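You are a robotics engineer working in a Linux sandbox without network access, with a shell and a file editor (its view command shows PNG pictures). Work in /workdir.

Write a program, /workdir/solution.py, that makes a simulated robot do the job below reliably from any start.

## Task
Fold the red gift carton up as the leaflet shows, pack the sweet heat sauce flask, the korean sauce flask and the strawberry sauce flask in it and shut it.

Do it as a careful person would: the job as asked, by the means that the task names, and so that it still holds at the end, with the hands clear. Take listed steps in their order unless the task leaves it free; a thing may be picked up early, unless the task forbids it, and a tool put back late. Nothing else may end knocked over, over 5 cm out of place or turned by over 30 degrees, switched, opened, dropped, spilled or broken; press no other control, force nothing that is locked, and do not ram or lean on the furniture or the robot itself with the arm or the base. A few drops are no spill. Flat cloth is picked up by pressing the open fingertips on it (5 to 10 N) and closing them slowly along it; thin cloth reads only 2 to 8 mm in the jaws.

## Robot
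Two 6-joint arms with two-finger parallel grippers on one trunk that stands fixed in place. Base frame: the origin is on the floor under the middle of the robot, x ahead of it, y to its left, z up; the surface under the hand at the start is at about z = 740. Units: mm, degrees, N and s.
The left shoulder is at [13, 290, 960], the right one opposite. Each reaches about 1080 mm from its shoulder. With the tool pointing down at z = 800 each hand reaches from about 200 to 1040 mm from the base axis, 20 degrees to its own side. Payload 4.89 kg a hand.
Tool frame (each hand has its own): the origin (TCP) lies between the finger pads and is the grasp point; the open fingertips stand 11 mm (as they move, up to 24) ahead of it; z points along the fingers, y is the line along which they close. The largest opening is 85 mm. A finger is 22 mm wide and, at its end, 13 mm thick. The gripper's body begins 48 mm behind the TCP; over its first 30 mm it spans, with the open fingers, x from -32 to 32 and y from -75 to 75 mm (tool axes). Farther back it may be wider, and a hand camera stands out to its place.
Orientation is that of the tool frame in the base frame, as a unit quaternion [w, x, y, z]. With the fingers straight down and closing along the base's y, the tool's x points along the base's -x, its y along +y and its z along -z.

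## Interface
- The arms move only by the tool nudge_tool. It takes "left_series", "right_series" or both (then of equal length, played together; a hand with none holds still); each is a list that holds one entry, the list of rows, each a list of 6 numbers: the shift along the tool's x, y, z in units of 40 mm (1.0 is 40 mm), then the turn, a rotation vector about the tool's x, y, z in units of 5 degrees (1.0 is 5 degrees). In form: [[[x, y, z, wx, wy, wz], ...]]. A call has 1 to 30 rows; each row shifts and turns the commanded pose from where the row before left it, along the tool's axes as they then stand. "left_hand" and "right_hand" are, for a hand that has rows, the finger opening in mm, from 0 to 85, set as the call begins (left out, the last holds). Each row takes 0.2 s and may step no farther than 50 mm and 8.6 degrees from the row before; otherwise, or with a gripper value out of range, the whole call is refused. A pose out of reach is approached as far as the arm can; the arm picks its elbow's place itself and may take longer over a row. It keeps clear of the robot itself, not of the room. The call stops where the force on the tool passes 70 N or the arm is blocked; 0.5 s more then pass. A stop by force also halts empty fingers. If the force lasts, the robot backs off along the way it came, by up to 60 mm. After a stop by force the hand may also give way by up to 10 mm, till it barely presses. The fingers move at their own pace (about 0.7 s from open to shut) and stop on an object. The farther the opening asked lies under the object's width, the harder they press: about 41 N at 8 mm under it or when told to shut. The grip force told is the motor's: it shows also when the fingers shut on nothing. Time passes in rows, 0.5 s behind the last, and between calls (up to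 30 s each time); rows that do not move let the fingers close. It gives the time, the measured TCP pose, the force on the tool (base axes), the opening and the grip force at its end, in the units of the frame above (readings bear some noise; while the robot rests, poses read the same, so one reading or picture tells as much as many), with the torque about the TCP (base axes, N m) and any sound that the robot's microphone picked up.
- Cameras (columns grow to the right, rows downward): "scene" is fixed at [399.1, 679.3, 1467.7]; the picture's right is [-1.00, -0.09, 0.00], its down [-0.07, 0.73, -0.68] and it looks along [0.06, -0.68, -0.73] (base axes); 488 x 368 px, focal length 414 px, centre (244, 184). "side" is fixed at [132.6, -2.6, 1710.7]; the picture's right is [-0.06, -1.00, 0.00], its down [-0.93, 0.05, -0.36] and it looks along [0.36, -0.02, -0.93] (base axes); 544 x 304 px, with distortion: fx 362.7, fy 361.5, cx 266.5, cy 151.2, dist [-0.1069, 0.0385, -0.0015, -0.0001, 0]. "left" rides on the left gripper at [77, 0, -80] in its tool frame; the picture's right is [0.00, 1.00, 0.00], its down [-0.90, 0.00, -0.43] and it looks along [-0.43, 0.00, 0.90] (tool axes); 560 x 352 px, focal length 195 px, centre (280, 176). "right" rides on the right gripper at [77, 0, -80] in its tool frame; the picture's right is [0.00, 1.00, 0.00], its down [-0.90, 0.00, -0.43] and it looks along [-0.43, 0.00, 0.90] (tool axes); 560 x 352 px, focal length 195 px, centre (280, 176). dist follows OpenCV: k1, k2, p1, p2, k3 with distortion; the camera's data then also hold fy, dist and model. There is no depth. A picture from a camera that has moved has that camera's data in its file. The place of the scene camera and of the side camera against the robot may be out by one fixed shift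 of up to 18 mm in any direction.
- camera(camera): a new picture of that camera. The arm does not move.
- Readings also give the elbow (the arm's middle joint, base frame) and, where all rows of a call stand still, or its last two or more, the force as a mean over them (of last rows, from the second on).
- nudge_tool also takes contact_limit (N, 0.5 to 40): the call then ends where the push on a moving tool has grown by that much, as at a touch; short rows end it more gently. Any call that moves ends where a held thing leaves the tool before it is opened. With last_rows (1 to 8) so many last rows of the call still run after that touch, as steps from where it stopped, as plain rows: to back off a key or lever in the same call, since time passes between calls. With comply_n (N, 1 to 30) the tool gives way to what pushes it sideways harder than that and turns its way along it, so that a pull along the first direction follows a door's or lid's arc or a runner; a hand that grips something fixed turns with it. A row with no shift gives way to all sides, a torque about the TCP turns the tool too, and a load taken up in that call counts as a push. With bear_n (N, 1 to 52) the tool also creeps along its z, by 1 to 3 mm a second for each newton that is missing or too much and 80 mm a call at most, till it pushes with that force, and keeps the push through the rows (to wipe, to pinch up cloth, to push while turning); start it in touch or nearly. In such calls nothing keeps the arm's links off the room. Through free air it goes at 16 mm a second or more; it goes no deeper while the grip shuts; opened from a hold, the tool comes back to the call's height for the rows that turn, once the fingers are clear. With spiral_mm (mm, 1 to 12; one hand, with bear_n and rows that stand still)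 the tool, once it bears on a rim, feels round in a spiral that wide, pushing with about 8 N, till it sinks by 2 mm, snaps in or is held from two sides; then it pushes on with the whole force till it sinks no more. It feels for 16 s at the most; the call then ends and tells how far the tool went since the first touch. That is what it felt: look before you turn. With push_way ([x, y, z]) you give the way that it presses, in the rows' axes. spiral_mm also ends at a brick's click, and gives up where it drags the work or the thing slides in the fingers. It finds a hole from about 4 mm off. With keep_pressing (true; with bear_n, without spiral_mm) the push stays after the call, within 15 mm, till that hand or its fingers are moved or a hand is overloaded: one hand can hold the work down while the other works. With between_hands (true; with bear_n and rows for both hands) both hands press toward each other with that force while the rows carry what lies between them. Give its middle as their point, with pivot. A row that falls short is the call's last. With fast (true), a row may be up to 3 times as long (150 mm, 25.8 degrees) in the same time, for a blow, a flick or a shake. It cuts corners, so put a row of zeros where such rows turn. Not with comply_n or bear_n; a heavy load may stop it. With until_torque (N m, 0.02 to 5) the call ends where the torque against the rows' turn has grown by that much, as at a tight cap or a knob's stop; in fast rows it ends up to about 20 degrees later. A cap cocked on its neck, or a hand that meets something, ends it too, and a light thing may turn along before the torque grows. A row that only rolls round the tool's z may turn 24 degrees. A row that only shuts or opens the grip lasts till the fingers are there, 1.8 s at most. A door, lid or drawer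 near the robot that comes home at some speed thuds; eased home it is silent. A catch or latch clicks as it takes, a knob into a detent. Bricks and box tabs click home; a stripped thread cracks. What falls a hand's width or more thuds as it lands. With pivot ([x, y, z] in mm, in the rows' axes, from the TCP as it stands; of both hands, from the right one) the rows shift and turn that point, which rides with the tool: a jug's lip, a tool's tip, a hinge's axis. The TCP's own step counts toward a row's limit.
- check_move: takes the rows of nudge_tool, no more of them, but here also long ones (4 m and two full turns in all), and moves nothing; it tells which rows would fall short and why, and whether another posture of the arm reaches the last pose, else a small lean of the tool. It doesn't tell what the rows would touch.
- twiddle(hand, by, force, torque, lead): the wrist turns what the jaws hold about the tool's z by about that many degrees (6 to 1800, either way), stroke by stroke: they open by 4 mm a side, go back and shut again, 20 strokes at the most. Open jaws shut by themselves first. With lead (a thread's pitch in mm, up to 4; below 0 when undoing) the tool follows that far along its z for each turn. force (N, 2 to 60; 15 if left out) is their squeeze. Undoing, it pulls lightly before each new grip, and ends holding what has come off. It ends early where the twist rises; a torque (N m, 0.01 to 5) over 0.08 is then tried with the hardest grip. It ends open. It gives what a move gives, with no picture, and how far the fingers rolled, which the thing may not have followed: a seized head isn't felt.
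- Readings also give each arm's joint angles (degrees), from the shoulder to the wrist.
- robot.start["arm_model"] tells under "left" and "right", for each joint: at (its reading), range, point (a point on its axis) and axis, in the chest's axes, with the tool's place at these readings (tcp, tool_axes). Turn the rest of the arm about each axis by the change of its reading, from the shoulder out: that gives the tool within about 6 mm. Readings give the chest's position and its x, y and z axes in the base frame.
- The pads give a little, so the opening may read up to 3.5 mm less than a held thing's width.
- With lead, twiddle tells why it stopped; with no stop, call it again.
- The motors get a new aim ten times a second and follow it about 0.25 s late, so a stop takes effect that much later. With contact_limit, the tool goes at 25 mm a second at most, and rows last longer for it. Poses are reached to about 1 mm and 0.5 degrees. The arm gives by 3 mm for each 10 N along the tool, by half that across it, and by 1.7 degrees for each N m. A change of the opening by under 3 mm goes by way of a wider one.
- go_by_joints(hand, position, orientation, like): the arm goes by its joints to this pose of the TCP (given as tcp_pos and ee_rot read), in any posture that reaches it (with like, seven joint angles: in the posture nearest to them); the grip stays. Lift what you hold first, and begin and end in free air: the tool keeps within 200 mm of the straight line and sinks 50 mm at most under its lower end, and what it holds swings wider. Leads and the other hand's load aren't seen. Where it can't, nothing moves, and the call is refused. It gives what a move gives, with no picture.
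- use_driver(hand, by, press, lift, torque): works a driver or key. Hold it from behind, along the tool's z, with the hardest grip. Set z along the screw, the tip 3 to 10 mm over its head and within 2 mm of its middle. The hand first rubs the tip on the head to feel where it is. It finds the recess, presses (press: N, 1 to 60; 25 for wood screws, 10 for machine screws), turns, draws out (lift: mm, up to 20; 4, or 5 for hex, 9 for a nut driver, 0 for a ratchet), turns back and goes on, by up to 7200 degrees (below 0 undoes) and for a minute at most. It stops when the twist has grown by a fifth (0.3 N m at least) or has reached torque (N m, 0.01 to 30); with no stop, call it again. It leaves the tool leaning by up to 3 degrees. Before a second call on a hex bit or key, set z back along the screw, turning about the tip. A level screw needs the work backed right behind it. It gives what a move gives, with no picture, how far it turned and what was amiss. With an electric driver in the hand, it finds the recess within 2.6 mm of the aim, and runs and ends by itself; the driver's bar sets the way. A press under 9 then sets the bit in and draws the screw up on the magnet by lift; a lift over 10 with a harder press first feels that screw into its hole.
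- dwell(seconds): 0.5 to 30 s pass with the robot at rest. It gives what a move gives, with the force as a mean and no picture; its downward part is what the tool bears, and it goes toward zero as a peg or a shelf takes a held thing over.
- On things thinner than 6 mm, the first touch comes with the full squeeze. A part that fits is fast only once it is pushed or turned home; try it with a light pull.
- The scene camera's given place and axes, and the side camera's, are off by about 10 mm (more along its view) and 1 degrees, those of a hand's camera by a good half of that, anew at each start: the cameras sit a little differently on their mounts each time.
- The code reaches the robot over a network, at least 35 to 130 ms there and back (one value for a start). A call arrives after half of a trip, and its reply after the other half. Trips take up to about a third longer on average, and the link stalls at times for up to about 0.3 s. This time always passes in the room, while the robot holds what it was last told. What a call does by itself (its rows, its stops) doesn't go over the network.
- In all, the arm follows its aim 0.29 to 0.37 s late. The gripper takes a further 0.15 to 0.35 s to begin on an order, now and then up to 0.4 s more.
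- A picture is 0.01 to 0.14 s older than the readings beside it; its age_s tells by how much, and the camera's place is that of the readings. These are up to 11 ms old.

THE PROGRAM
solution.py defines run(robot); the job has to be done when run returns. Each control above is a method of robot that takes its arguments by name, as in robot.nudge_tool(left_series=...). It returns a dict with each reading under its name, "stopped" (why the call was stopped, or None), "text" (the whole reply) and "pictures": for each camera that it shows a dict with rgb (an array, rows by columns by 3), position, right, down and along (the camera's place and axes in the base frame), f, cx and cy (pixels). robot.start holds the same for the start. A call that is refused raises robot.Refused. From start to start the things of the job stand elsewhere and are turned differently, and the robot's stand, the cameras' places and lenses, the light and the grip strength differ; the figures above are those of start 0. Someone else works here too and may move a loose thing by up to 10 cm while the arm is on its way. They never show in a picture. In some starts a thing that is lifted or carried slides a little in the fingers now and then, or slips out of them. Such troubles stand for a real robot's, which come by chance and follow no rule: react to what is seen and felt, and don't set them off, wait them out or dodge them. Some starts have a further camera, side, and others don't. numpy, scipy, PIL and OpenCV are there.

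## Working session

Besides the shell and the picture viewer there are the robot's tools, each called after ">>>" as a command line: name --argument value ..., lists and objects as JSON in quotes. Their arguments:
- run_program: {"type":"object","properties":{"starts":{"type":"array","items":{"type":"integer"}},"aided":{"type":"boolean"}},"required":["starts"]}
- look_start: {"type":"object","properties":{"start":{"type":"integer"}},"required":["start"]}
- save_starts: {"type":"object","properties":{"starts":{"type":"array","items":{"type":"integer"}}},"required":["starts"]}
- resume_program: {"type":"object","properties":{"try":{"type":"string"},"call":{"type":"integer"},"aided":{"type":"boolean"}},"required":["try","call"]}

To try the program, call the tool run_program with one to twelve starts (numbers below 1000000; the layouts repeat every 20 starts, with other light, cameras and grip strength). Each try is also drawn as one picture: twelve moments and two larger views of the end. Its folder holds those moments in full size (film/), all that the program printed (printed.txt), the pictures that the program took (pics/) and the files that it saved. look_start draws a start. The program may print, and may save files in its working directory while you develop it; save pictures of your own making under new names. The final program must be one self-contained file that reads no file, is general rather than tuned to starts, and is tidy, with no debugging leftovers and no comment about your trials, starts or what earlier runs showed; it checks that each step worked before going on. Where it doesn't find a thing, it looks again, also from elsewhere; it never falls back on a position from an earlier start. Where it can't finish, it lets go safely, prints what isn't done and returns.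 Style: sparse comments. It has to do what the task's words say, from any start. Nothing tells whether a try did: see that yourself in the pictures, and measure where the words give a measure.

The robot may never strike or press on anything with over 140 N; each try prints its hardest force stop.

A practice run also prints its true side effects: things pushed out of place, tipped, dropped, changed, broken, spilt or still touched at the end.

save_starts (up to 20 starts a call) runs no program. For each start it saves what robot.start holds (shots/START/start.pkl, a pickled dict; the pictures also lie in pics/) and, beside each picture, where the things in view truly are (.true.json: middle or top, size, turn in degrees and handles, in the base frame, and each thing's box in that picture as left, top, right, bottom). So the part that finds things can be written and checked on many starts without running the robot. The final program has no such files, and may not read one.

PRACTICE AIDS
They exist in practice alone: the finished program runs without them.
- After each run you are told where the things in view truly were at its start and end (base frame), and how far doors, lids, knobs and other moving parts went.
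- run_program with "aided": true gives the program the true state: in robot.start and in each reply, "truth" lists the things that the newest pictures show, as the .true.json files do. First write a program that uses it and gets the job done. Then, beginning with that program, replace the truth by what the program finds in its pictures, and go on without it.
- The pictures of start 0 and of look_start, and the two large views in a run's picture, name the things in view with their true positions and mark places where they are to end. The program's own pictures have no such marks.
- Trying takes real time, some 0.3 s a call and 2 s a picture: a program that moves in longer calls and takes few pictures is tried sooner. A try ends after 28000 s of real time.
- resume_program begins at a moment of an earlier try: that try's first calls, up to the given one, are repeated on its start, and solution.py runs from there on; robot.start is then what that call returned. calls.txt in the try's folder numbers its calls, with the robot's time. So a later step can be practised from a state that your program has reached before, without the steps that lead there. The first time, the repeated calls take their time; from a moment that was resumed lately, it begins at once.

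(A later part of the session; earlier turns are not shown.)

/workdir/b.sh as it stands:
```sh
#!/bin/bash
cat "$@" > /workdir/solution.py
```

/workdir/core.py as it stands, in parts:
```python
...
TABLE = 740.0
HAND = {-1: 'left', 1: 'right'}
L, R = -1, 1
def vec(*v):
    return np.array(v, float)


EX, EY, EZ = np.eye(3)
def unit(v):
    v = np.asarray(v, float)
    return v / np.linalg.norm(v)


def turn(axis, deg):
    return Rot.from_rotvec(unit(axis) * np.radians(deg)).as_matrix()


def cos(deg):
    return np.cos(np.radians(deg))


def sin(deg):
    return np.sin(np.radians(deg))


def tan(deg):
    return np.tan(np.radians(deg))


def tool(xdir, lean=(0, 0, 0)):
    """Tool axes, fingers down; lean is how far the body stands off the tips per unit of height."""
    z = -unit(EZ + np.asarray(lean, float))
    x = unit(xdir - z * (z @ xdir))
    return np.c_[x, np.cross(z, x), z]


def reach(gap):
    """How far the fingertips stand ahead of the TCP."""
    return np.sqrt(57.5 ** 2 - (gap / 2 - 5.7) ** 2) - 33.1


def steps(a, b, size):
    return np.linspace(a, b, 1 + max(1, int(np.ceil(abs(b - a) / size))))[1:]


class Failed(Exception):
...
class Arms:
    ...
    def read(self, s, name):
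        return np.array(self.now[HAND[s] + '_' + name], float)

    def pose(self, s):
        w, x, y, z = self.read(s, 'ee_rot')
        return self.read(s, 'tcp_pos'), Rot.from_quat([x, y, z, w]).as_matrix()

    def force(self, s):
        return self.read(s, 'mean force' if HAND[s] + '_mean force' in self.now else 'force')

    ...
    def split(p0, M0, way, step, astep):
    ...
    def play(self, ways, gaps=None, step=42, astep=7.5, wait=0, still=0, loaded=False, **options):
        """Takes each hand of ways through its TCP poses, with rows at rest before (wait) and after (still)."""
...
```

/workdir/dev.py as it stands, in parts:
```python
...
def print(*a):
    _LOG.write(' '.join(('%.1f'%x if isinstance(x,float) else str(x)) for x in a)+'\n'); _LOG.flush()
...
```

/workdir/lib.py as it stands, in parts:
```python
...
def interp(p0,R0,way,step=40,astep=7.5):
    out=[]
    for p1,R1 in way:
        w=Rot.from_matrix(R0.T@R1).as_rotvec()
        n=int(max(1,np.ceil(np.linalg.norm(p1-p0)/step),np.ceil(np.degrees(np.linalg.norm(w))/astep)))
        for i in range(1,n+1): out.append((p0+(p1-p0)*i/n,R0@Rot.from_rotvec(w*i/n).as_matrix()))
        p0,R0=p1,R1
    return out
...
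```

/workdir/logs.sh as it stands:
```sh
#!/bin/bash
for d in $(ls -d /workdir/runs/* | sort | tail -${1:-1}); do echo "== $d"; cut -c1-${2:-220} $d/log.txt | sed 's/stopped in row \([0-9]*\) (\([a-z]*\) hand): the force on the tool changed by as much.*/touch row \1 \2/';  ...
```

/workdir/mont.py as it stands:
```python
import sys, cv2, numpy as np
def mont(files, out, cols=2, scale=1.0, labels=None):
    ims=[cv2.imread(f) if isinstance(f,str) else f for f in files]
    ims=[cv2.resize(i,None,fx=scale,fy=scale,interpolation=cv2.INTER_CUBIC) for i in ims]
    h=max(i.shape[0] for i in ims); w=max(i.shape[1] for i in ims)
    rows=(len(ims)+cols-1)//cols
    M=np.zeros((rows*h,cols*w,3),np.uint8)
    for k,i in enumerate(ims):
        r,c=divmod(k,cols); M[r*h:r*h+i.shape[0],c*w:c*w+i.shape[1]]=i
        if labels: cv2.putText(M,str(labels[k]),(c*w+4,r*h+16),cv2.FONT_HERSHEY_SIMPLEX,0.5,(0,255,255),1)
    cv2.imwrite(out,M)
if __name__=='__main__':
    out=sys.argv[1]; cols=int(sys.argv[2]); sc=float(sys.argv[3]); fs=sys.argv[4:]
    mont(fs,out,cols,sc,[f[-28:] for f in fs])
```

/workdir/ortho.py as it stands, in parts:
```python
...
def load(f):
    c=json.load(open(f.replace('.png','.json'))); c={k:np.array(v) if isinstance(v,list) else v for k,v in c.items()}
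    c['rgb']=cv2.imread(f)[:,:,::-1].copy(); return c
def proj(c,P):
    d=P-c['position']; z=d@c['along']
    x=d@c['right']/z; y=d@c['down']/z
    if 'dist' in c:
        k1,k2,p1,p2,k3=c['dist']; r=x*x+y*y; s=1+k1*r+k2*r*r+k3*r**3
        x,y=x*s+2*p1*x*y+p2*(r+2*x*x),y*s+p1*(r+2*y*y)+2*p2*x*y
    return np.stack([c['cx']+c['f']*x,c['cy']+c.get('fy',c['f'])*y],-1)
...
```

>>> run_program --starts '[0]' --aided true

```text
start 0: the program ran to its end; ended at 72 s after 61 calls; force stops 0; side effects: gift box is still touched; picture: runs/018_start0/film.png
truly, at the start (base frame, mm): red gift carton middle [472.0, 132.0, 741.0], turned -77.0 degrees; sweet heat sauce flask middle [569.0, -274.0, 752.0], turned 79.0 degrees; red gift carton inside top [476.0, 133.0, 743.0], turned -77.0 degrees; korean sauce flask middle [490.0, -254.0, 752.0], turned 72.0 degrees; strawberry sauce flask middle [410.0, -234.0, 752.0], turned 78.0 degrees; gift carton leaflet middle [803.0, -158.0, 873.0], turned -85.0 degrees; red gift carton right back ear middle [578.0, 52.0, 741.0], turned to 0.0 degrees (shut 90.0, open 0.0); red gift carton back wall middle [557.0, 152.0, 741.0], turned to -0.0 degrees (shut 90.0, open 0.0); red gift carton right outer wall middle [499.0, 16.0, 741.0], turned to 0.0 degrees (shut 90.0, open 0.0); red gift carton right lid wing middle [661.0, 76.0, 741.0], turned to 0.0 degrees (shut 90.0, open 0.0); red gift carton lid middle [640.0, 171.0, 741.0], turned to -0.0 degrees (shut 90.0, open 0.0); cream flask tray middle [489.0, -257.0, 747.0], turned 76.0 degrees; red gift carton right wall top middle [507.0, -21.0, 741.0], turned to -0.0 degrees (shut 90.0, open 0.0); red gift carton left back ear middle [532.0, 252.0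, 741.0], turned to 0.0 degrees (shut 90.0, open 0.0); red gift carton right inner wall middle [516.0, -58.0, 741.0], turned to -0.0 degrees (shut 90.0, open 0.0); red gift carton right front ear middle [412.0, 13.0, 741.0], turned to -0.0 degrees (shut 90.0, open 0.0)
truly, at the end (base frame, mm): red gift carton middle [475.0, 133.0, 741.0], turned -78.0 degrees; sweet heat sauce flask middle [569.0, -274.0, 752.0], turned 79.0 degrees; red gift carton inside top [479.0, 133.0, 743.0], turned -78.0 degrees; korean sauce flask middle [490.0, -254.0, 752.0], turned 72.0 degrees; strawberry sauce flask middle [410.0, -234.0, 752.0], turned 78.0 degrees; red gift carton left lid wing middle [606.0, 259.0, 804.0], turned to 9.8 degrees (shut 90.0, open 0.0); red gift carton right outer wall middle [499.0, 16.0, 742.0], turned to 0.7 degrees (shut 90.0, open 0.0); red gift carton left back ear middle [534.0, 250.0, 757.0], turned to 0.0 degrees (shut 90.0, open 0.0); red gift carton right back ear middle [576.0, 48.0, 757.0], turned to 0.1 degrees (shut 90.0, open 0.0); red gift carton back wall middle [557.0, 149.0, 758.0], turned to 27.7 degrees (shut 90.0, open 0.0); red gift carton right front ear middle [412.0, 15.0, 742.0], turned to 0.4 degrees (shut 90.0, open 0.0); red gift carton front wall middle [390.0, 115.0, 742.0], turned to 0.1 degrees (shut 90.0, open 0.0); red gift carton right wall top middle [507.0, -22.0, 742.0], turned to -0.0 degrees (shut 90.0, open 0.0); red gift carton lid middle [629.0, 164.0, 801.0], turned to 3.9 degrees (shut 90.0, open 0.0); red gift carton tuck flap middle [697.0, 178.0, 843.0], turned to 0.1 degrees (shut 90.0, open 0.0); red gift carton right inner wall middle [515.0, -59.0, 743.0], turned to -0.0 degrees (shut 90.0, open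 0.0)
truly, parts that move: red gift carton right back ear turns from 90 (shut) to 0 (open) degrees: 0 at the start, 0 to 0.1 on the way, 0.1 at the end; red gift carton back wall turns from 90 (shut) to 0 (open) degrees: -0 at the start, -0 to 65.2 on the way, 27.7 at the end; red gift carton right outer wall turns from 90 (shut) to 0 (open) degrees: 0 at the start, 0 to 0.7 on the way, 0.7 at the end; red gift carton right lid wing turns from 90 (shut) to 0 (open) degrees: 0 at the start, 0 to 0 on the way, 0 at the end; red gift carton lid turns from 90 (shut) to 0 (open) degrees: -0 at the start, -0.7 to 17.5 on the way, 3.9 at the end; red gift carton right wall top turns from 90 (shut) to 0 (open) degrees: -0 at the start, -0 to -0 on the way, -0 at the end; red gift carton left back ear turns from 90 (shut) to 0 (open) degrees: 0 at the start, 0 to 0 on the way, 0 at the end; red gift carton right inner wall turns from 90 (shut) to 0 (open) degrees: -0 at the start, -0 to -0 on the way, -0 at the end
```

```bash
cd /workdir && ./logs.sh 1
```

```text
== /workdir/runs/018_start0
ANG start 0.0 [472.0, 132.0, 741.0] -77.0 0 
hold r tip [44.8  5.2  5.5] F [ 1.7 -4.3 29.9] gap 63.5 7.9
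-- 66 [-109.2  174.3    3.2] [-0.1 -0.2  0.7] 78.6 0.0 [0.0, -0.0, -0.0] -77.0 [472.0, 132.0, 741.0] 0
touch l tip [-108.2  173.1    0.1] F [-0.1  0.8  1.5] gap 78.6 13.2
shut [-108.2  173.8    0.1] [2.2 1.3 4.4] 74.2 31.7 [0.0, -0.0, -0.1] -77.0 [472.0, 132.0, 741.0] 0
8 [-108.8  172.4   15.6] [ 0.9  0.5 -1.1] 74.2 31.8 [6.2, 1.8, 0.4] -77.0 [472.0, 132.0, 741.0] 0
ANG  20.6 [472.0, 132.0, 741.0] -77.0 0 
-- 64 [-109.9  175.6    4.6] [-0.2 -0.1 -0.7] 79.1 0.0 [0.2, -0.2, 0.3] -77.0 [472.0, 132.0, 741.0] 0
touch l tip [-109.1  174.9    0.2] F [ 0.3  0.3 -1. ] gap 79.1 24.7
shut [-108.9  175.2    0.1] [-0.7 -0.5  6. ] 72.1 31.8 [0.0, -0.0, -0.0] -77.0 [472.0, 133.0, 741.0] 0
8 [-109.3  174.1   16.5] [-0.2  2.4 -1. ] 71.7 30.0 [6.5, 2.0, 1.4] -77.0 [472.0, 133.0, 741.0] 0
ANG  32.7 [473.0, 133.0, 741.0] -77.0 0 
-- 60 [-108.7  173.4    4.9] [ 0.3 -0.1 -0.4] 78.7 0.1 [0.0, 0.2, 0.9] -77.0 [473.0, 133.0, 741.0] 0
touch l tip [-108.   174.7   -0. ] F [ 0.   0.1 -0.1] gap 78.7 36.6
shut [-107.8  175.4    0.3] [-0.2  0.3  5.4] 70.9 38.2 [0.0, 0.1, 1.0] -78.0 [473.0, 133.0, 741.0] 0
8 [-109.8  174.3   15.3] [ 0.5  4.5 -0.2] 69.3 39.5 [5.8, 2.5, 1.6] -77.0 [473.0, 133.0, 741.0] 0
ANG  45.4 [474.0, 133.0, 741.0] -78.0 0 
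-- 64 [-107.9  175.5    4.5] [-0.  -0.2 -0.2] 78.0 0.0 [0.0, 0.1, 1.3] -78.0 [474.0, 133.0, 741.0] 0
touch l tip [-108.5  173.9    0. ] F [-0.2 -0.9 -0.6] gap 78.0 49.4
shut [-108.2  173.6    0.1] [ 1.2 -2.   3.4] 73.6 33.5 [0.1, 0.0, 0.9] -78.0 [474.0, 133.0, 741.0] 0
8 [-108.2  172.7   15.1] [ 3.   0.3 -1.2] 73.6 33.6 [6.2, 2.1, 0.9] -78.0 [474.0, 133.0, 741.0] 0
20 [-108.6  166.9   41.2] [ 1.1 -3.1 -3.6] 73.6 33.3 [18.2, 2.1, 3.2] -78.0 [474.0, 133.0, 741.0] 0
35 [-108.2  152.6   70.5] [-3.1  3.1 -1.3] 73.6 32.7 [32.9, 3.1, 4.1] -78.0 [474.0, 133.0, 741.0] 0
50 [-108.3  131.4   94.1] [ 0.2  1.2 -1.1] 73.4 39.7 [47.1, 3.6, 6.2] -78.0 [474.0, 133.0, 741.0] 0
65 [-108.3  104.8  111.7] [-1.2  2.5  2.3] 72.9 37.9 [61.3, 5.2, 6.8] -78.0 [474.0, 133.0, 741.0] 0
80 [-108.5   75.6  120.3] [-3.8  2.4 -4.2] 68.5 15.2 [65.2, 17.5, 26.5] -78.0 [474.0, 133.0, 742.0] 0
55 [-109.1  124.1  100.7] [-4.5  0.5  1.2] 67.8 12.0 [44.5, 13.3, 20.0] -78.0 [475.0, 133.0, 741.0] 0
40 [-109.1  148.    78.5] [-5.5  2.3  3.1] 67.8 10.6 [29.7, 12.4, 19.3] -78.0 [475.0, 133.0, 741.0] 0
free [-109.3  144.2   83.5] [-0.7  0.1  0.3] 85.2 0.1 [27.7, 3.9, 9.8] -78.0 [475.0, 133.0, 741.0] 0
```

```bash
cd /workdir
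cat > lay.py <<'EOF'
import json,glob,cv2,numpy as np,pickle
from ortho import load,proj
from mont import mont
o=[]
for n in range(20):
    T={}
    for f in glob.glob(f'shots/{n}/pics/*.true.json'):
        for t in json.load(open(f))['things']: T[t['name']]=t
    c=load(f'shots/{n}/pics/000_side.png')
    s=0.3
    Y,X=np.meshgrid(np.arange(750,-500,-1/s),np.arange(1100,150,-1/s))
    uv=(proj(c,np.stack([X,Y,X*0+741],-1))-.5).astype(np.float32)
    im=cv2.remap(c['rgb'][:,:,::-1],uv[...,0],uv[...,1],cv2.INTER_LINEAR)
    P=lambda x,y:(int((750-y)*s),int((1100-x)*s))
    for k,col in(('cream flask tray',(0,255,0)),('gift carton leaflet',(255,255,0)),('red gift carton',(255,255,255))):
        t=T[k]; a=np.radians(t['yaw']); R=np.array([[np.cos(a),-np.sin(a)],[np.sin(a),np.cos(a)]])
        q=[t['centre'][:2]+R@(np.array(t['size'][:2])/2*d) for d in((1,1),(1,-1),(-1,-1),(-1,1))]
        cv2.polylines(im,[np.array([P(*p) for p in q])],True,col)
    for x in(300,500,700,900):
        for y in(-200,0,200,400): cv2.circle(im,P(x,y),1,(255,0,255),-1)
    o.append(im)
    print(n,*[(k[:9],T[k]['centre'][:2],T[k]['yaw']) for k in('red gift carton','cream flask tray','gift carton leaflet')])
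mont(o,'v/a.png',5,1,list(range(20)))
EOF
python3 lay.py | sed 's/\.0//g; s/red gift //; s/cream fla/tray/; s/gift cart/leaf/' | tr -d "'()"
```

```text
0 , [472, 132], -77 tray, [489, -257], 76 leaf, [803, -158], -85
1 , [325, 329], -74 tray, [386, -95], 71 leaf, [717, -50], -93Traceback (most recent call last):
  File "/workdir/lay.py", line 16, in <module>
    t=T[k]; a=np.radians(t['yaw']); R=np.array([[np.cos(a),-np.sin(a)],[np.sin(a),np.cos(a)]])
      ~^^^
KeyError: 'gift carton leaflet'
```

View /workdir/v/a.png

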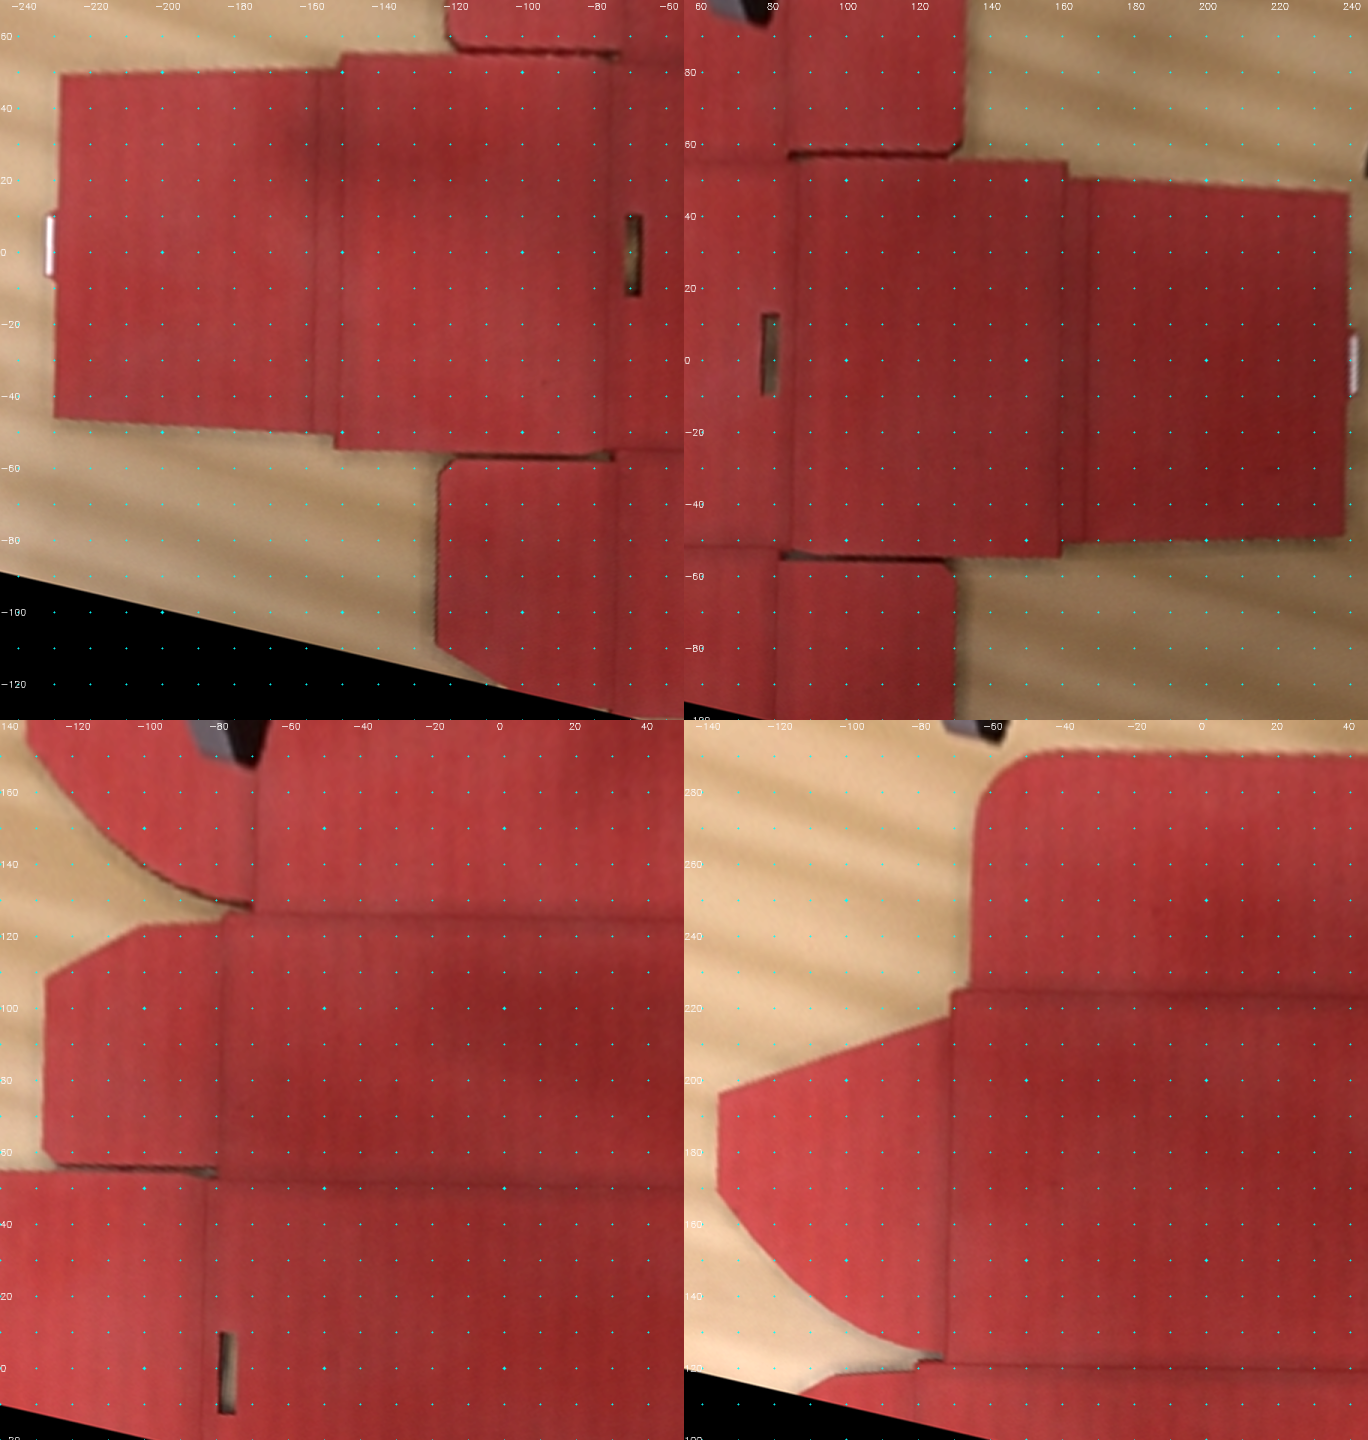

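```bash
cd /workdir && sed -i "s/        t=T\[k\]; a=/        if k not in T: continue\n        t=T[k]; a=/; s/'gift carton leaflet')\])/'gift carton leaflet') if k in T])/" lay.py && python3 lay.py | sed 's/\.0//g; s/red gift //; s/cream fla/tray/; s/gift cart/leaf/' | tr -d "'()," && cp v/a.png v/lay.png
```

```text
0  [472 132] -77 tray [489 -257] 76 leaf [803 -158] -85
1  [325 329] -74 tray [386 -95] 71 leaf [717 -50] -93
2  [500 128] -65 tray [476 -253] -86
3  [487 180] -56 tray [486 -228] -54 leaf [775 -158] -91
4  [505 191] -86 leaf [692 -199] -81
5  [364 150] -72 tray [439 -235] 14
6  [379 310] -115 tray [497 -41] -85 leaf [764 -52] -85
7  [403 247] -81 leaf [716 -97] -89
8  [375 238] -86 tray [424 -144] 72 leaf [779 -61] -89
9  [538 138] -97
10  [353 234] -86 tray [423 -254] -132 leaf [712 -159] -92
11  [671 186] 1 tray [624 -168] 60
12  [439 84] -8 tray [416 -286] -178
13  [514 301] 8 tray [472 12] 75 leaf [752 -62] -95
14  [530 227] 15 tray [507 -85] -116 leaf [785 -70] -90
15  [432 209] -79 tray [564 -195] 172 leaf [785 -220] -90
16  [417 197] -96 tray [449 -165] 121 leaf [727 -109] -92
17  [507 86] -47 tray [582 -249] -139
18  [575 229] -63 tray [552 -183] -59
19  [464 153] -31 tray [565 -119] 94 leaf [824 -151] -92
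```

View /workdir/v/lay.png

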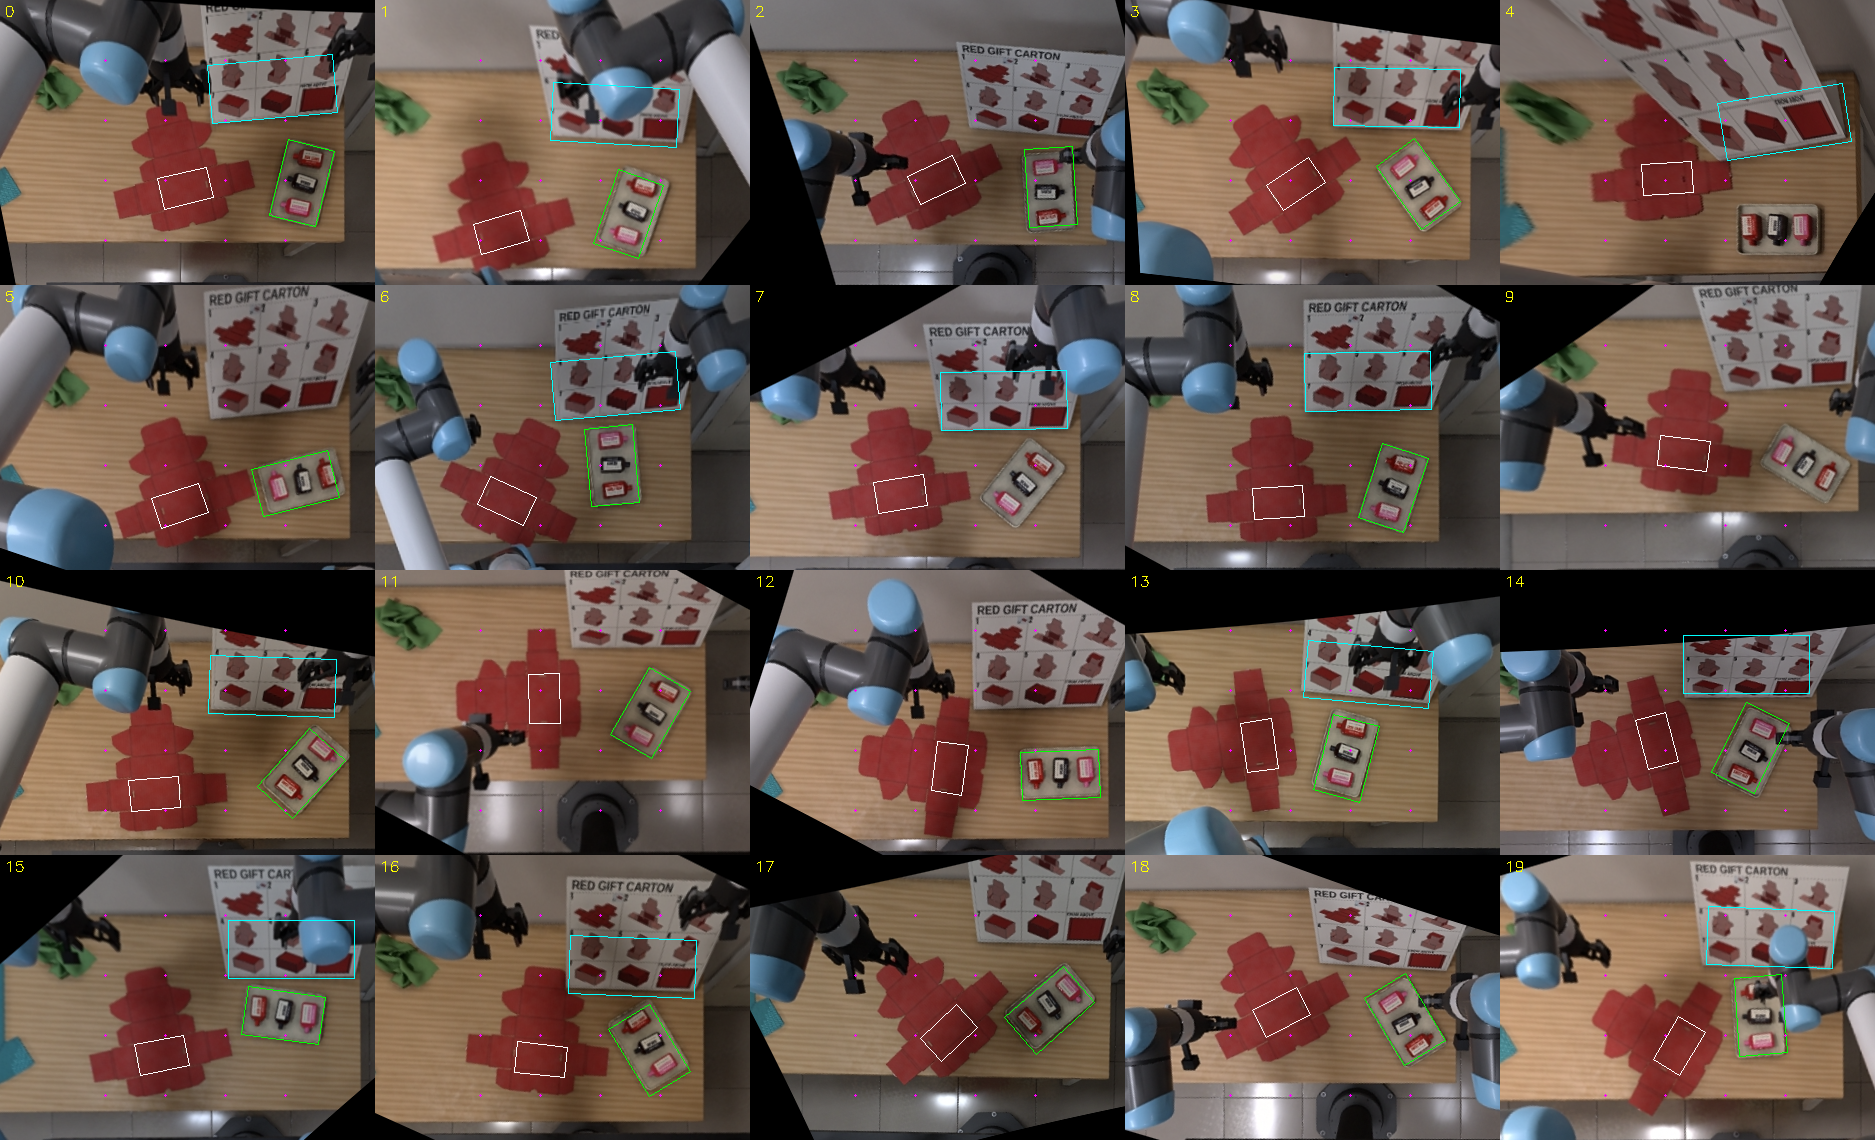

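```bash
cd /workdir && cp job.py job_old.py && cat > job.py <<'EOF'


def wall_way(deg):
    return vec(0, cos(deg), sin(deg))


class Hands(Arms):
    """Works in the carton's frame: origin under the middle of the floor, x to the right, y toward the lid."""
    O, C = np.zeros(3), np.eye(3)

    def show(self, *a):
        pass

    def world(self, tip, M, gap):
        return self.O + self.C @ (tip - M[:, 2] * reach(gap)), self.C @ M

    def axes(self, s):
        return self.C.T @ self.pose(s)[1]

    def opening(self, s):
        return float(self.read(s, 'finger_gap'))

    def tip(self, s):
        p, M = self.pose(s)
        return self.C.T @ (p + M[:, 2] * reach(self.opening(s)) - self.O)

    def felt(self, s):
        return self.C.T @ self.force(s)

    def go(self, s, way, gap=None, **options):
        """Takes the middle of the fingertips along way, a list of (place, tool axes)."""
        g = self.opening(s) if gap is None else gap
        if 'push_way' in options:
            options['push_way'] = [float(v) for v in self.axes(s).T @ unit(options['push_way'])]
        return self.play({s: [self.world(p, M, g) for p, M in way]}, None if gap is None else {s: gap}, **options)

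    def shift(self, s, d, **options):
        return self.go(s, [(self.tip(s) + d, self.axes(s))], **options)

    def grip(self, s, gap, rows=3):
        self.play({s: []}, {s: gap}, still=rows)
        return self.opening(s)

    def route(self, s, tip, M, gap, height):
        """TCP poses up to height, over to the place and down to it; the wrist rolls by way of its middle."""
        def parts(A):
            lean = Rot.align_vectors([A[:, 2]], [-EZ])[0]
            x = lean.inv().apply(A[:, 0])
            least = 50 if s == R else -10
            return np.r_[lean.as_rotvec(), (np.degrees(np.arctan2(x[1], x[0])) - least) % 360 + least]
        (p0, M0), (p1, M1) = self.pose(s), self.world(tip, M, gap)
        a, b = (np.r_[p[:2], max(p[2], TABLE + height + 20)] for p in (p0, p1))
        u, v = parts(M0), parts(M1)
        n = max(np.linalg.norm(b - a) / 44, np.hypot(v[3] - u[3], np.degrees(np.linalg.norm(v[:3] - u[:3]))) / 7, 1)
        way = [(a, M0)] if a[2] > p0[2] + 1 else []
        for t in steps(0, 1, 1 / n):
            w = u + (v - u) * t
            way.append((a + (b - a) * t, Rot.from_rotvec(w[:3]).as_matrix() @ tool(vec(cos(w[3]), sin(w[3]), 0))))
        return way + ([(p1, M1)] if b[2] > p1[2] + 1 else [])

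    def travel(self, places, height=110):
        """Takes each hand of places, {hand: (tips, axes, opening)}, there through free air."""
        ways = {s: self.route(s, *place, height) for s, place in places.items()}
        for _ in range(3):
            reply = self.play(ways, {s: place[2] for s, place in places.items()}, step=46, astep=8)
            if not reply['stopped']:
                return
            if 'left the tool' not in reply['stopped']:
                break
            ways = {s: self.route(s, *place, height) for s, place in places.items()}
        raise Failed('a hand met something on its way')

    def hold_down(self, s, force=40):
        self.shift(s, -EZ * (self.tip(s)[2] - 4.5 - 11 * abs(self.axes(s)[2, 0])))
        self.go(s, [], still=6, bear_n=force, keep_pressing=True, push_way=-EZ)

    @staticmethod
    def against(point, normal, M, ys=(-13, 13)):
        """The tips' middle when their nearest corner touches the face of that normal at point."""
        corners = np.array([M @ vec(x, y, 0) for x in (-11, 11) for y in ys])
        depth = corners @ normal
        w = np.exp((depth.min() - depth) / 1.5)
        p = point - w @ corners / w.sum()
        return p + normal * ((point - p) @ normal - depth.min())

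    def raise_edge(self, s, edge, out, length, M, half):
        """Presses the side of the shut fingers on a flat panel's end and raises it by friction."""
        push = 6
        start = edge + out * (half + 6)
        for _ in range(4):
            self.go(s, [(start + EZ * 4, M)])
            self.go(s, [(start - EZ * 6, M)], contact_limit=3, step=1.5)
            for _ in range(5):
                self.go(s, [], still=4, bear_n=push, push_way=-out)
                if self.felt(s) @ out > 2:
                    break
            p0, M0 = self.tip(s), self.axes(s)
            self.show('edge', s)
            arc = lambda h: p0 + EZ * h - out * (length - np.sqrt(length ** 2 - h ** 2))
            self.go(s, [(arc(h), M0) for h in (0.8, 1.6, 2.4, 3.2, 4, 5, 6.5, 8, 10)], wait=3, still=2,
                    bear_n=push, push_way=-out)
            self.show('rise', s)
            if self.felt(s) @ out > 0.4 * push:
                off = self.tip(s) - arc(10)
                self.go(s, [(arc(h) + off, M0) for h in steps(10, length * sin(30), 2.5)], wait=1, still=2,
                        bear_n=push, push_way=-out)
                self.show('30', s)
                if self.felt(s) @ out > 0.4 * push:
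                    return p0
            self.go(s, [(self.tip(s) + out * 8, M), (start + out * 8 + EZ * 15, M)])
        raise Failed('an edge does not come up')


class Job(Hands):
    def wing_grasp(self, s):
        x = turn(EZ, 8.5 * s) @ (s * EX)
        return vec(98.2 * s, 173.5, 0) + x * 11, tool(x)

    def pinch_wing(self, s):
        """Takes the flat wing by its two cut edges."""
        c, M = self.wing_grasp(s)
        self.go(s, [(c + EZ * 4, M)])
        self.go(s, [(c - EZ * 6, M)], contact_limit=2, step=1.5)
        self.show('touch', s)
        self.grip(s, 63)
        self.show('pinch', s)

    def drag(self, places):
        c, M = self.wing_grasp(L)
        self.travel({L: (c + EZ * 15, M, 78)})
        self.pinch_wing(L)
        p, M = self.tip(L) + EZ * 3, self.axes(L)
        way = [self.world(p, M, self.opening(L))]
        for x, y, yaw in places:
            self.O, self.C = vec(x, y, TABLE), turn(EZ, yaw)
            way.append(self.world(p, M, self.opening(L)))
        self.play({L: way}, step=15, astep=4)
        self.show('dragged', L)
        self.grip(L, 80, 2)
        self.shift(L, EZ * 30)

    def back_wall(self):
        c, M = self.wing_grasp(R)
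        self.travel({L: (vec(-42, -33, 15), tool(-EY, -EY * 0.05), 47), R: (c + EZ * 15, M, 78)})
        self.hold_down(L)
        self.show('hold', L)
        self.pinch_wing(R)
        p0, M0 = self.tip(R), self.axes(R)

        def at(wall, lid):
            T = turn(EX, lid)
            return vec(0, 51.5, 1.5) + 71 * wall_way(wall) + T @ (p0 - vec(0, 122.5, 1.5)), T @ M0

        a = vec(8, 8)
        self.go(R, [at(t, t) for t in (1, 2, 3, 4, 6, 8)])
        for b in ((55, 55), (36, 25), (36, 0), (90, 0), (130, 35), (145, 50), (155, 60), (162, 66), (130, 50), (95, 42)):
            b = vec(*b)
            self.go(R, [at(*(a + (b - a) * t)) for t in steps(0, 1, 5 / abs(b - a).max())])
            self.check(str(b), R)
            a = b
        self.grip(R, 85, 2)
        self.shift(R, -self.axes(R)[:, 2] * 40)

    def front_wall(self):
        x = -45
        M = tool(EX, EY * tan(2))
        M = tool(-EY, EY * tan(2))
        self.travel({L: (vec(-141, 0, 20), tool(-EX, -EX * tan(30)), 70)})
        self.hold_down(L, 45)
        self.travel({R: (vec(x, -139.5, 15), M, 0)}, 130)
        p0 = self.raise_edge(R, vec(x, -122.5, 0), -EY, 71, M, 11)
        hinge = vec(x, -51.5, 1.5)

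        def at(deg, r, lean):
            u, n = vec(0, -cos(deg), sin(deg)), vec(0, -sin(deg), -cos(deg))
            A = tool(-EY, vec(tan(lean) * 0, -tan(lean), 0))
            return self.against(hinge + u * r + n * 1.5, n, A), A

        off = p0[1] + 133.5
        self.go(R, [(vec(x, -62.5 - 71 * cos(t) - 1.5 * sin(t) + off, 71 * sin(t) - np.interp(t, (30, 80), (0, 6))), M) for t in steps(32, 85, 5)], loaded=True)
        self.check('85', R)
        self.go(R, [at(t, np.interp(t, (85, 110), (64, 56)), 0) for t in steps(85, 130, 6)])
        self.check('130', R)
        for t in (145, 155, 162):
            self.go(R, [at(t, 56, 0)], step=5)
            self.check(str(t), R)
        self.go(R, [at(t, 56, 0) for t in steps(162, 80, 7)])
        self.shift(R, -EY * 15)
        self.check('free', R)
EOF
cat > dev.py <<'EOF'

_LOG=open('log.txt','w')
np.set_printoptions(precision=1,suppress=True,linewidth=200)
def print(*a):
    _LOG.write(' '.join(('%.1f'%x if isinstance(x,float) else str(x)) for x in a)+'\n'); _LOG.flush()
def variant(robot):
    x=robot.start['pictures']['scene']['position']
    K=[(399.1,679.3),(296.6,630.8),(3.1,623.2),(2.6,-856.7),(134.9,-389.8),(-27.1,-854.3)]
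    d=[np.hypot(x[0]-a,x[1]-b) for a,b in K]
    return int(np.argmin(d)) if min(d)<1 else -1
class Count:
    def __init__(s,robot): s.r=robot; s.n=0; s.start=robot.start; s.Refused=robot.Refused
    def __getattr__(s,k):
        def f(**a):
            s.n+=1; return getattr(s.r,k)(**a)
        return f
class Dev(Job):
    def __init__(s,robot):
        super().__init__(Count(robot)); s.T={}; s.note(robot.start); s.last={}
        if robot.start.get('time',1)>0:
            s.take(s.robot.dwell(seconds=0.5))
        s.look('start',('scene','side'))
    def note(s,r):
        for t in r.get('truth',[]): s.T[t['name'].replace('red gift carton ','')]=t
    def take(s,r):
        super().take(r)
        t=r.get('text','')
        if r.get('stopped') and 'changed by as much' not in r['stopped']: print('   STOP',r['stopped'][:200])
        for l in t.split('\n'):
            if any(w in l for w in('short','sound','click','heard','thud')): print('   TXT',l[:200])
        return r
    def angles(s,cams,all=False):
        seen={}
        for c in cams:
            r=s.robot.camera(camera=c); s.note(r)
            for t in r.get('truth',[]):
                if 'now' in t: seen[t['name'].replace('red gift carton ','')]=t['now']
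        o=' '.join('%s=%d'%(''.join(w[0] for w in k.split()),round(v)) for k,v in sorted(seen.items()) if abs(v-(0 if all else s.last.get(k,0)))>1.5 and not s.last.update({k:v}))
        return o
    def look(s,tag='',cams=('scene','side'),keep=False):
        o=s.angles(cams,True); c=s.T['red gift carton']
        print('ANG',tag,'#%d'%s.robot.n,s.now['time'],c['centre'],c['yaw'],c['tilt'],o)
        if not keep: s.O,s.C=vec(c['centre'][0],c['centre'][1],TABLE),turn(EZ,c['yaw'])
    def check(s,tag,h,cams=None):
        o=s.angles(cams or (HAND[h],)); c=s.T['red gift carton']
        d=s.C.T@(vec(*c['centre'])-s.O)
        print(tag,HAND[h][0],s.tip(h),'F',s.felt(h),'g',s.opening(h),'| %d %d %d'%(d[0],d[1],c['yaw']),'t%d'%c['tilt'] if c['tilt'] else '',o)
    def show(s,tag,h):
        print(tag,HAND[h][0],s.tip(h),'F',s.felt(h),'g',s.opening(h),s.now['time'])
EOF
cat > m.py <<'EOF'

def run(robot):
    b=Dev(robot)
    b.drag([(490,230,-90)]); b.look('dragged')
    b.back_wall(); b.look('back')
    b.front_wall(); b.look('front')
EOF
./b.sh core.py job.py dev.py m.py
```

```text
(no output)
```

>>> run_program --starts '[0]' --aided true

```text
start 0: the program crashed; ended at 124 s after 73 calls; force stops 0; side effects: gift box left side is still touched; picture: runs/019_start0/film.png
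truly, at the start (base frame, mm): red gift carton middle [472.0, 132.0, 741.0], turned -77.0 degrees; sweet heat sauce flask middle [569.0, -274.0, 752.0], turned 79.0 degrees; red gift carton inside top [476.0, 133.0, 743.0], turned -77.0 degrees; korean sauce flask middle [490.0, -254.0, 752.0], turned 72.0 degrees; strawberry sauce flask middle [410.0, -234.0, 752.0], turned 78.0 degrees; gift carton leaflet middle [803.0, -158.0, 873.0], turned -85.0 degrees; red gift carton right back ear middle [578.0, 52.0, 741.0], turned to 0.0 degrees (shut 90.0, open 0.0); red gift carton back wall middle [557.0, 152.0, 741.0], turned to -0.0 degrees (shut 90.0, open 0.0); red gift carton right outer wall middle [499.0, 16.0, 741.0], turned to 0.0 degrees (shut 90.0, open 0.0); red gift carton right lid wing middle [661.0, 76.0, 741.0], turned to 0.0 degrees (shut 90.0, open 0.0); red gift carton lid middle [640.0, 171.0, 741.0], turned to -0.0 degrees (shut 90.0, open 0.0); cream flask tray middle [489.0, -257.0, 747.0], turned 76.0 degrees; red gift carton right wall top middle [507.0, -21.0, 741.0], turned to -0.0 degrees (shut 90.0, open 0.0); red gift carton left back ear middle [532.0, 252.0, 741.0], turned to 0.0 degrees (shut 90.0, open 0.0); red gift carton right inner wall middle [516.0, -58.0, 741.0], turned to -0.0 degrees (shut 90.0, open 0.0); red gift carton right front ear middle [412.0, 13.0, 741.0], turned to -0.0 degrees (shut 90.0, open 0.0)
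truly, at the end (base frame, mm): red gift carton middle [497.0, 216.0, 742.0], turned -86.0 degrees; sweet heat sauce flask middle [569.0, -274.0, 752.0], turned 79.0 degrees; red gift carton inside top [501.0, 217.0, 743.0], turned -86.0 degrees; korean sauce flask middle [490.0, -254.0, 752.0], turned 72.0 degrees; strawberry sauce flask middle [410.0, -234.0, 752.0], turned 78.0 degrees; red gift carton left wall top middle [485.0, 374.0, 741.0], turned to 2.8 degrees (shut 90.0, open 0.0); red gift carton left outer wall middle [488.0, 335.0, 741.0], turned to -0.2 degrees (shut 90.0, open 0.0); red gift carton left inner wall middle [482.0, 412.0, 743.0], turned to -0.0 degrees (shut 90.0, open 0.0); red gift carton left back ear middle [557.0, 323.0, 773.0], turned to -21.5 degrees (shut 90.0, open 0.0); red gift carton front wall middle [411.0, 210.0, 741.0], turned to 0.0 degrees (shut 90.0, open 0.0); red gift carton left front ear middle [404.0, 312.0, 742.0], turned to 1.2 degrees (shut 90.0, open 0.0); red gift carton left lid wing middle [600.0, 323.0, 836.0], turned to 0.9 degrees (shut 90.0, open 0.0); red gift carton back wall middle [557.0, 221.0, 776.0], turned to 76.1 degrees (shut 90.0, open 0.0); red gift carton right front ear middle [420.0, 107.0, 742.0], turned to 0.4 degrees (shut 90.0, open 0.0); red gift carton lid middle [609.0, 225.0, 836.0], turned to -45.5 degrees (shut 90.0, open 0.0); red gift carton right outer wall middle [507.0, 98.0, 742.0], turned to 0.0 degrees (shut 90.0, open 0.0)
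truly, parts that move: red gift carton right back ear turns from 90 (shut) to 0 (open) degrees: 0 at the start, -30.6 to 0.3 on the way, -12.8 at the end; red gift carton back wall turns from 90 (shut) to 0 (open) degrees: -0 at the start, -0 to 152 on the way, 76.1 at the end; red gift carton right outer wall turns from 90 (shut) to 0 (open) degrees: 0 at the start, 0 to 0.4 on the way, 0 at the end; red gift carton right lid wing turns from 90 (shut) to 0 (open) degrees: 0 at the start, -11 to 12 on the way, -2.1 at the end; red gift carton lid turns from 90 (shut) to 0 (open) degrees: -0 at the start, -93.7 to 8.4 on the way, -45.5 at the end; red gift carton right wall top turns from 90 (shut) to 0 (open) degrees: -0 at the start, -0 to -0 on the way, 0 at the end; red gift carton left back ear turns from 90 (shut) to 0 (open) degrees: 0 at the start, -46.9 to 0 on the way, -21.5 at the end; red gift carton right inner wall turns from 90 (shut) to 0 (open) degrees: -0 at the start, -0 to -0 on the way, -0 at the end
Traceback (most recent call last):
  File "solution.py", line 368, in run
    b.front_wall(); b.look('front')
    ~~~~~~~~~~~~^^
  File "solution.py", line 295, in front_wall
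    p0 = self.raise_edge(R, vec(x, -122.5, 0), -EY, 71, M, 11)
  File "solution.py", line 235, in raise_edge
    raise Failed('an edge does not come up')
<run_path>.Failed: an edge does not come up
```

```bash
cd /workdir && ./logs.sh 1
```

```text
== /workdir/runs/019_start0
ANG start #2 0.0 [472.0, 132.0, 741.0] -77.0 0 
touch l [-110.2  174.5    0.2] F [ 0.1 -0.6  0.7] g 78.6 6.9
pinch l [-109.6  176.     0. ] F [1.2 1.3 5.4] g 70.3 8.9
dragged l [-110.1  173.2    1.3] F [ 0.1 -0.  -0.1] g 66.4 11.3
ANG dragged #11 14.0 [494.0, 214.0, 742.0] -86.0 0 
hold l [-41.  -34.7   2.5] F [-0.3 -5.1 31. ] g 49.6 22.2
touch r [109.8 173.8   0.3] F [-1.2  0.8  0.5] g 78.4 24.6
pinch r [110.  174.9   0.1] F [0.4 0.2 3.7] g 70.3 26.6
[55. 55.] r [110.3 123.9 101.4] F [3.7 2.2 0.5] g 68.9 | 0 0 -86  bw=48 l=8 rlw=12
[36. 25.] r [110.3 158.5  65.1] F [2.8 2.6 0. ] g 68.4 | 0 1 -86  bw=29 l=-2
[36.  0.] r [112.1 164.4  43.1] F [ 6.9 10.6  1.4] g 68.1 | 0 0 -86  bw=31 l=-30 rlw=7
   STOP stopped in row 4 (right hand): the held thing left the tool; the commanded pose is now the measured one
[90.  0.] r [112.1 155.4  54.5] F [2.5 2.9 1.2] g 77.9 | 0 0 -86  bw=36 l=-26 rlw=-3
[130.  35.] r [111.1  52.2  83.7] F [3.4 2.5 3.7] g 64.0 | 0 0 -86  bw=130 l=-94 rlw=-10
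[145.  50.] r [110.7  28.8  85.3] F [ 0.1  6.  10. ] g 65.1 | 0 0 -86  bw=144 lbe=-17 l=-89 rbe=-17 rlw=-8
[155.  60.] r [110.6  17.7  82.7] F [ 2.6 10.1 21.8] g 66.7 | 0 0 -86  bw=150 lbe=-36 l=-86 rbe=-29
[162.  66.] r [110.6   8.3  82.1] F [ 3.2 16.7 41.5] g 69.6 | 0 0 -86  bw=152 lbe=-47 l=-81 rbe=-31 rlw=-11
[130.  50.] r [106.1  36.   85.5] F [1.8 1.1 3.9] g 74.6 | 0 0 -86  bw=138 lbe=-22 l=-84 rbe=-13 rlw=-6
[95. 42.] r [112.2  88.6 104.3] F [3.4 0.1 1.4] g 67.5 | 0 0 -86  bw=94 l=-45
ANG back #42 54.3 [494.0, 215.0, 741.0] -86.0 0 bw=78 lbe=-22 l=-45 rbe=-13 rlw=-2
edge r [ -44.5 -132.6    0.2] F [ 0.5 -2.6  1.2] g 0.0 72.1
rise r [ -44.3 -131.3    8.6] F [ 0.  -4.8 -1.1] g 0.0 75.7
30 r [ -44.7 -112.5   35.8] F [-0.1 -0.2  0. ] g 0.0 79.2
edge r [ -44.7 -131.5    0.2] F [-0.2 -5.3  0.4] g 0.0 86.8
rise r [ -44.5 -130.5    8.8] F [-0.2 -5.8 -1.2] g 0.0 90.3
30 r [ -44.9 -107.5   35.8] F [-0.1  0.2  0.1] g 0.0 93.9
edge r [ -45.1 -131.1    0.2] F [ 0.4 -5.5  2.5] g 0.0 101.3
rise r [ -44.8 -130.1    8.9] F [-1.1 -4.9 -1. ] g 0.0 104.9
30 r [ -44.8 -108.1   35.9] F [0.  0.  0.1] g 0.0 108.5
edge r [ -45.2 -130.5    0.4] F [-0.2 -5.4  0.5] g 0.0 115.8
rise r [ -45.  -129.7    8.9] F [-0.7 -5.2 -1. ] g 0.0 119.4
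30 r [ -44.9 -106.4   36.1] F [0.3 0.2 0. ] g 0.0 123.0
```

```bash
cd /workdir && ls runs/019_start0/film runs/019_start0/pics | tr '\n' ' ' | sed 's/[0-9a-z_]*.json //g'; sed -n '44,52p' runs/019_start0/calls.txt | cut -c1-200; python3 mont.py v/a.png 3 1.2 runs/019_start0/film/{04,05,08}*.png runs/019_start0/pics/0{25,31,35}_right.png
```

```text
runs/019_start0/film: 00_0s.png 01_5s.png 02_14s.png 03_27s.png 04_38s.png 05_51s.png 06_60s.png 07_76s.png 08_87s.png 09_100s.png 10_111s.png 11_124s.png  runs/019_start0/pics: 000_left.png 000_right.png 000_scene.png 000_side.png 001_scene.png 002_side.png 012_scene.png 013_side.png 025_right.png 027_right.png 029_right.png 032_right.png 034_right.png 036_right.png 039_right.png 041_right.png 043_right.png 046_right.png 049_scene.png 050_side.png 44 60.3 s nudge_tool
45 63.1 s nudge_tool
46 67.9 s nudge_tool
47 68.9 s nudge_tool
48 70.3 s nudge_tool
49 72.1 s nudge_tool
50 75.7 s nudge_tool
51 79.2 s nudge_tool
52 80.4 s nudge_tool[ WARN:0@0.048] global loadsave.cpp:275 findDecoder imread_('runs/019_start0/pics/031_right.png'): can't open/read file: check file path/integrity
[ WARN:0@0.048] global loadsave.cpp:275 findDecoder imread_('runs/019_start0/pics/035_right.png'): can't open/read file: check file path/integrity
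Traceback (most recent call last):
  File "/workdir/mont.py", line 14, in <module>
    mont(fs,out,cols,sc,[f[-28:] for f in fs])
    ~~~~^^^^^^^^^^^^^^^^^^^^^^^^^^^^^^^^^^^^^^
  File "/workdir/mont.py", line 4, in mont
    ims=[cv2.resize(i,None,fx=scale,fy=scale,interpolation=cv2.INTER_CUBIC) for i in ims]
         ~~~~~~~~~~^^^^^^^^^^^^^^^^^^^^^^^^^^^^^^^^^^^^^^^^^^^^^^^^^^^^^^^^
cv2.error: OpenCV(4.12.0) /io/opencv/modules/imgproc/src/resize.cpp:4208: error: (-215:Assertion failed) !ssize.empty() in function 'resize'
```

```bash
cd /workdir && head -16 runs/019_start0/calls.txt | tr '\n' ';'; python3 mont.py v/a.png 2 1.3 runs/019_start0/film/{07,10}*.png runs/019_start0/pics/0{32,41}_right.png
```

```text
1 0.1 s camera;2 0.3 s camera;3 4.2 s nudge_tool;4 5.2 s nudge_tool;5 6.9 s nudge_tool;6 8.9 s nudge_tool;7 11.3 s nudge_tool;8 13.0 s nudge_tool;9 14.0 s nudge_tool;10 14.1 s camera;11 14.2 s camera;12 19.0 s nudge_tool;13 20.0 s nudge_tool;14 22.2 s nudge_tool;15 23.2 s nudge_tool;16 24.6 s nudge_tool;
```

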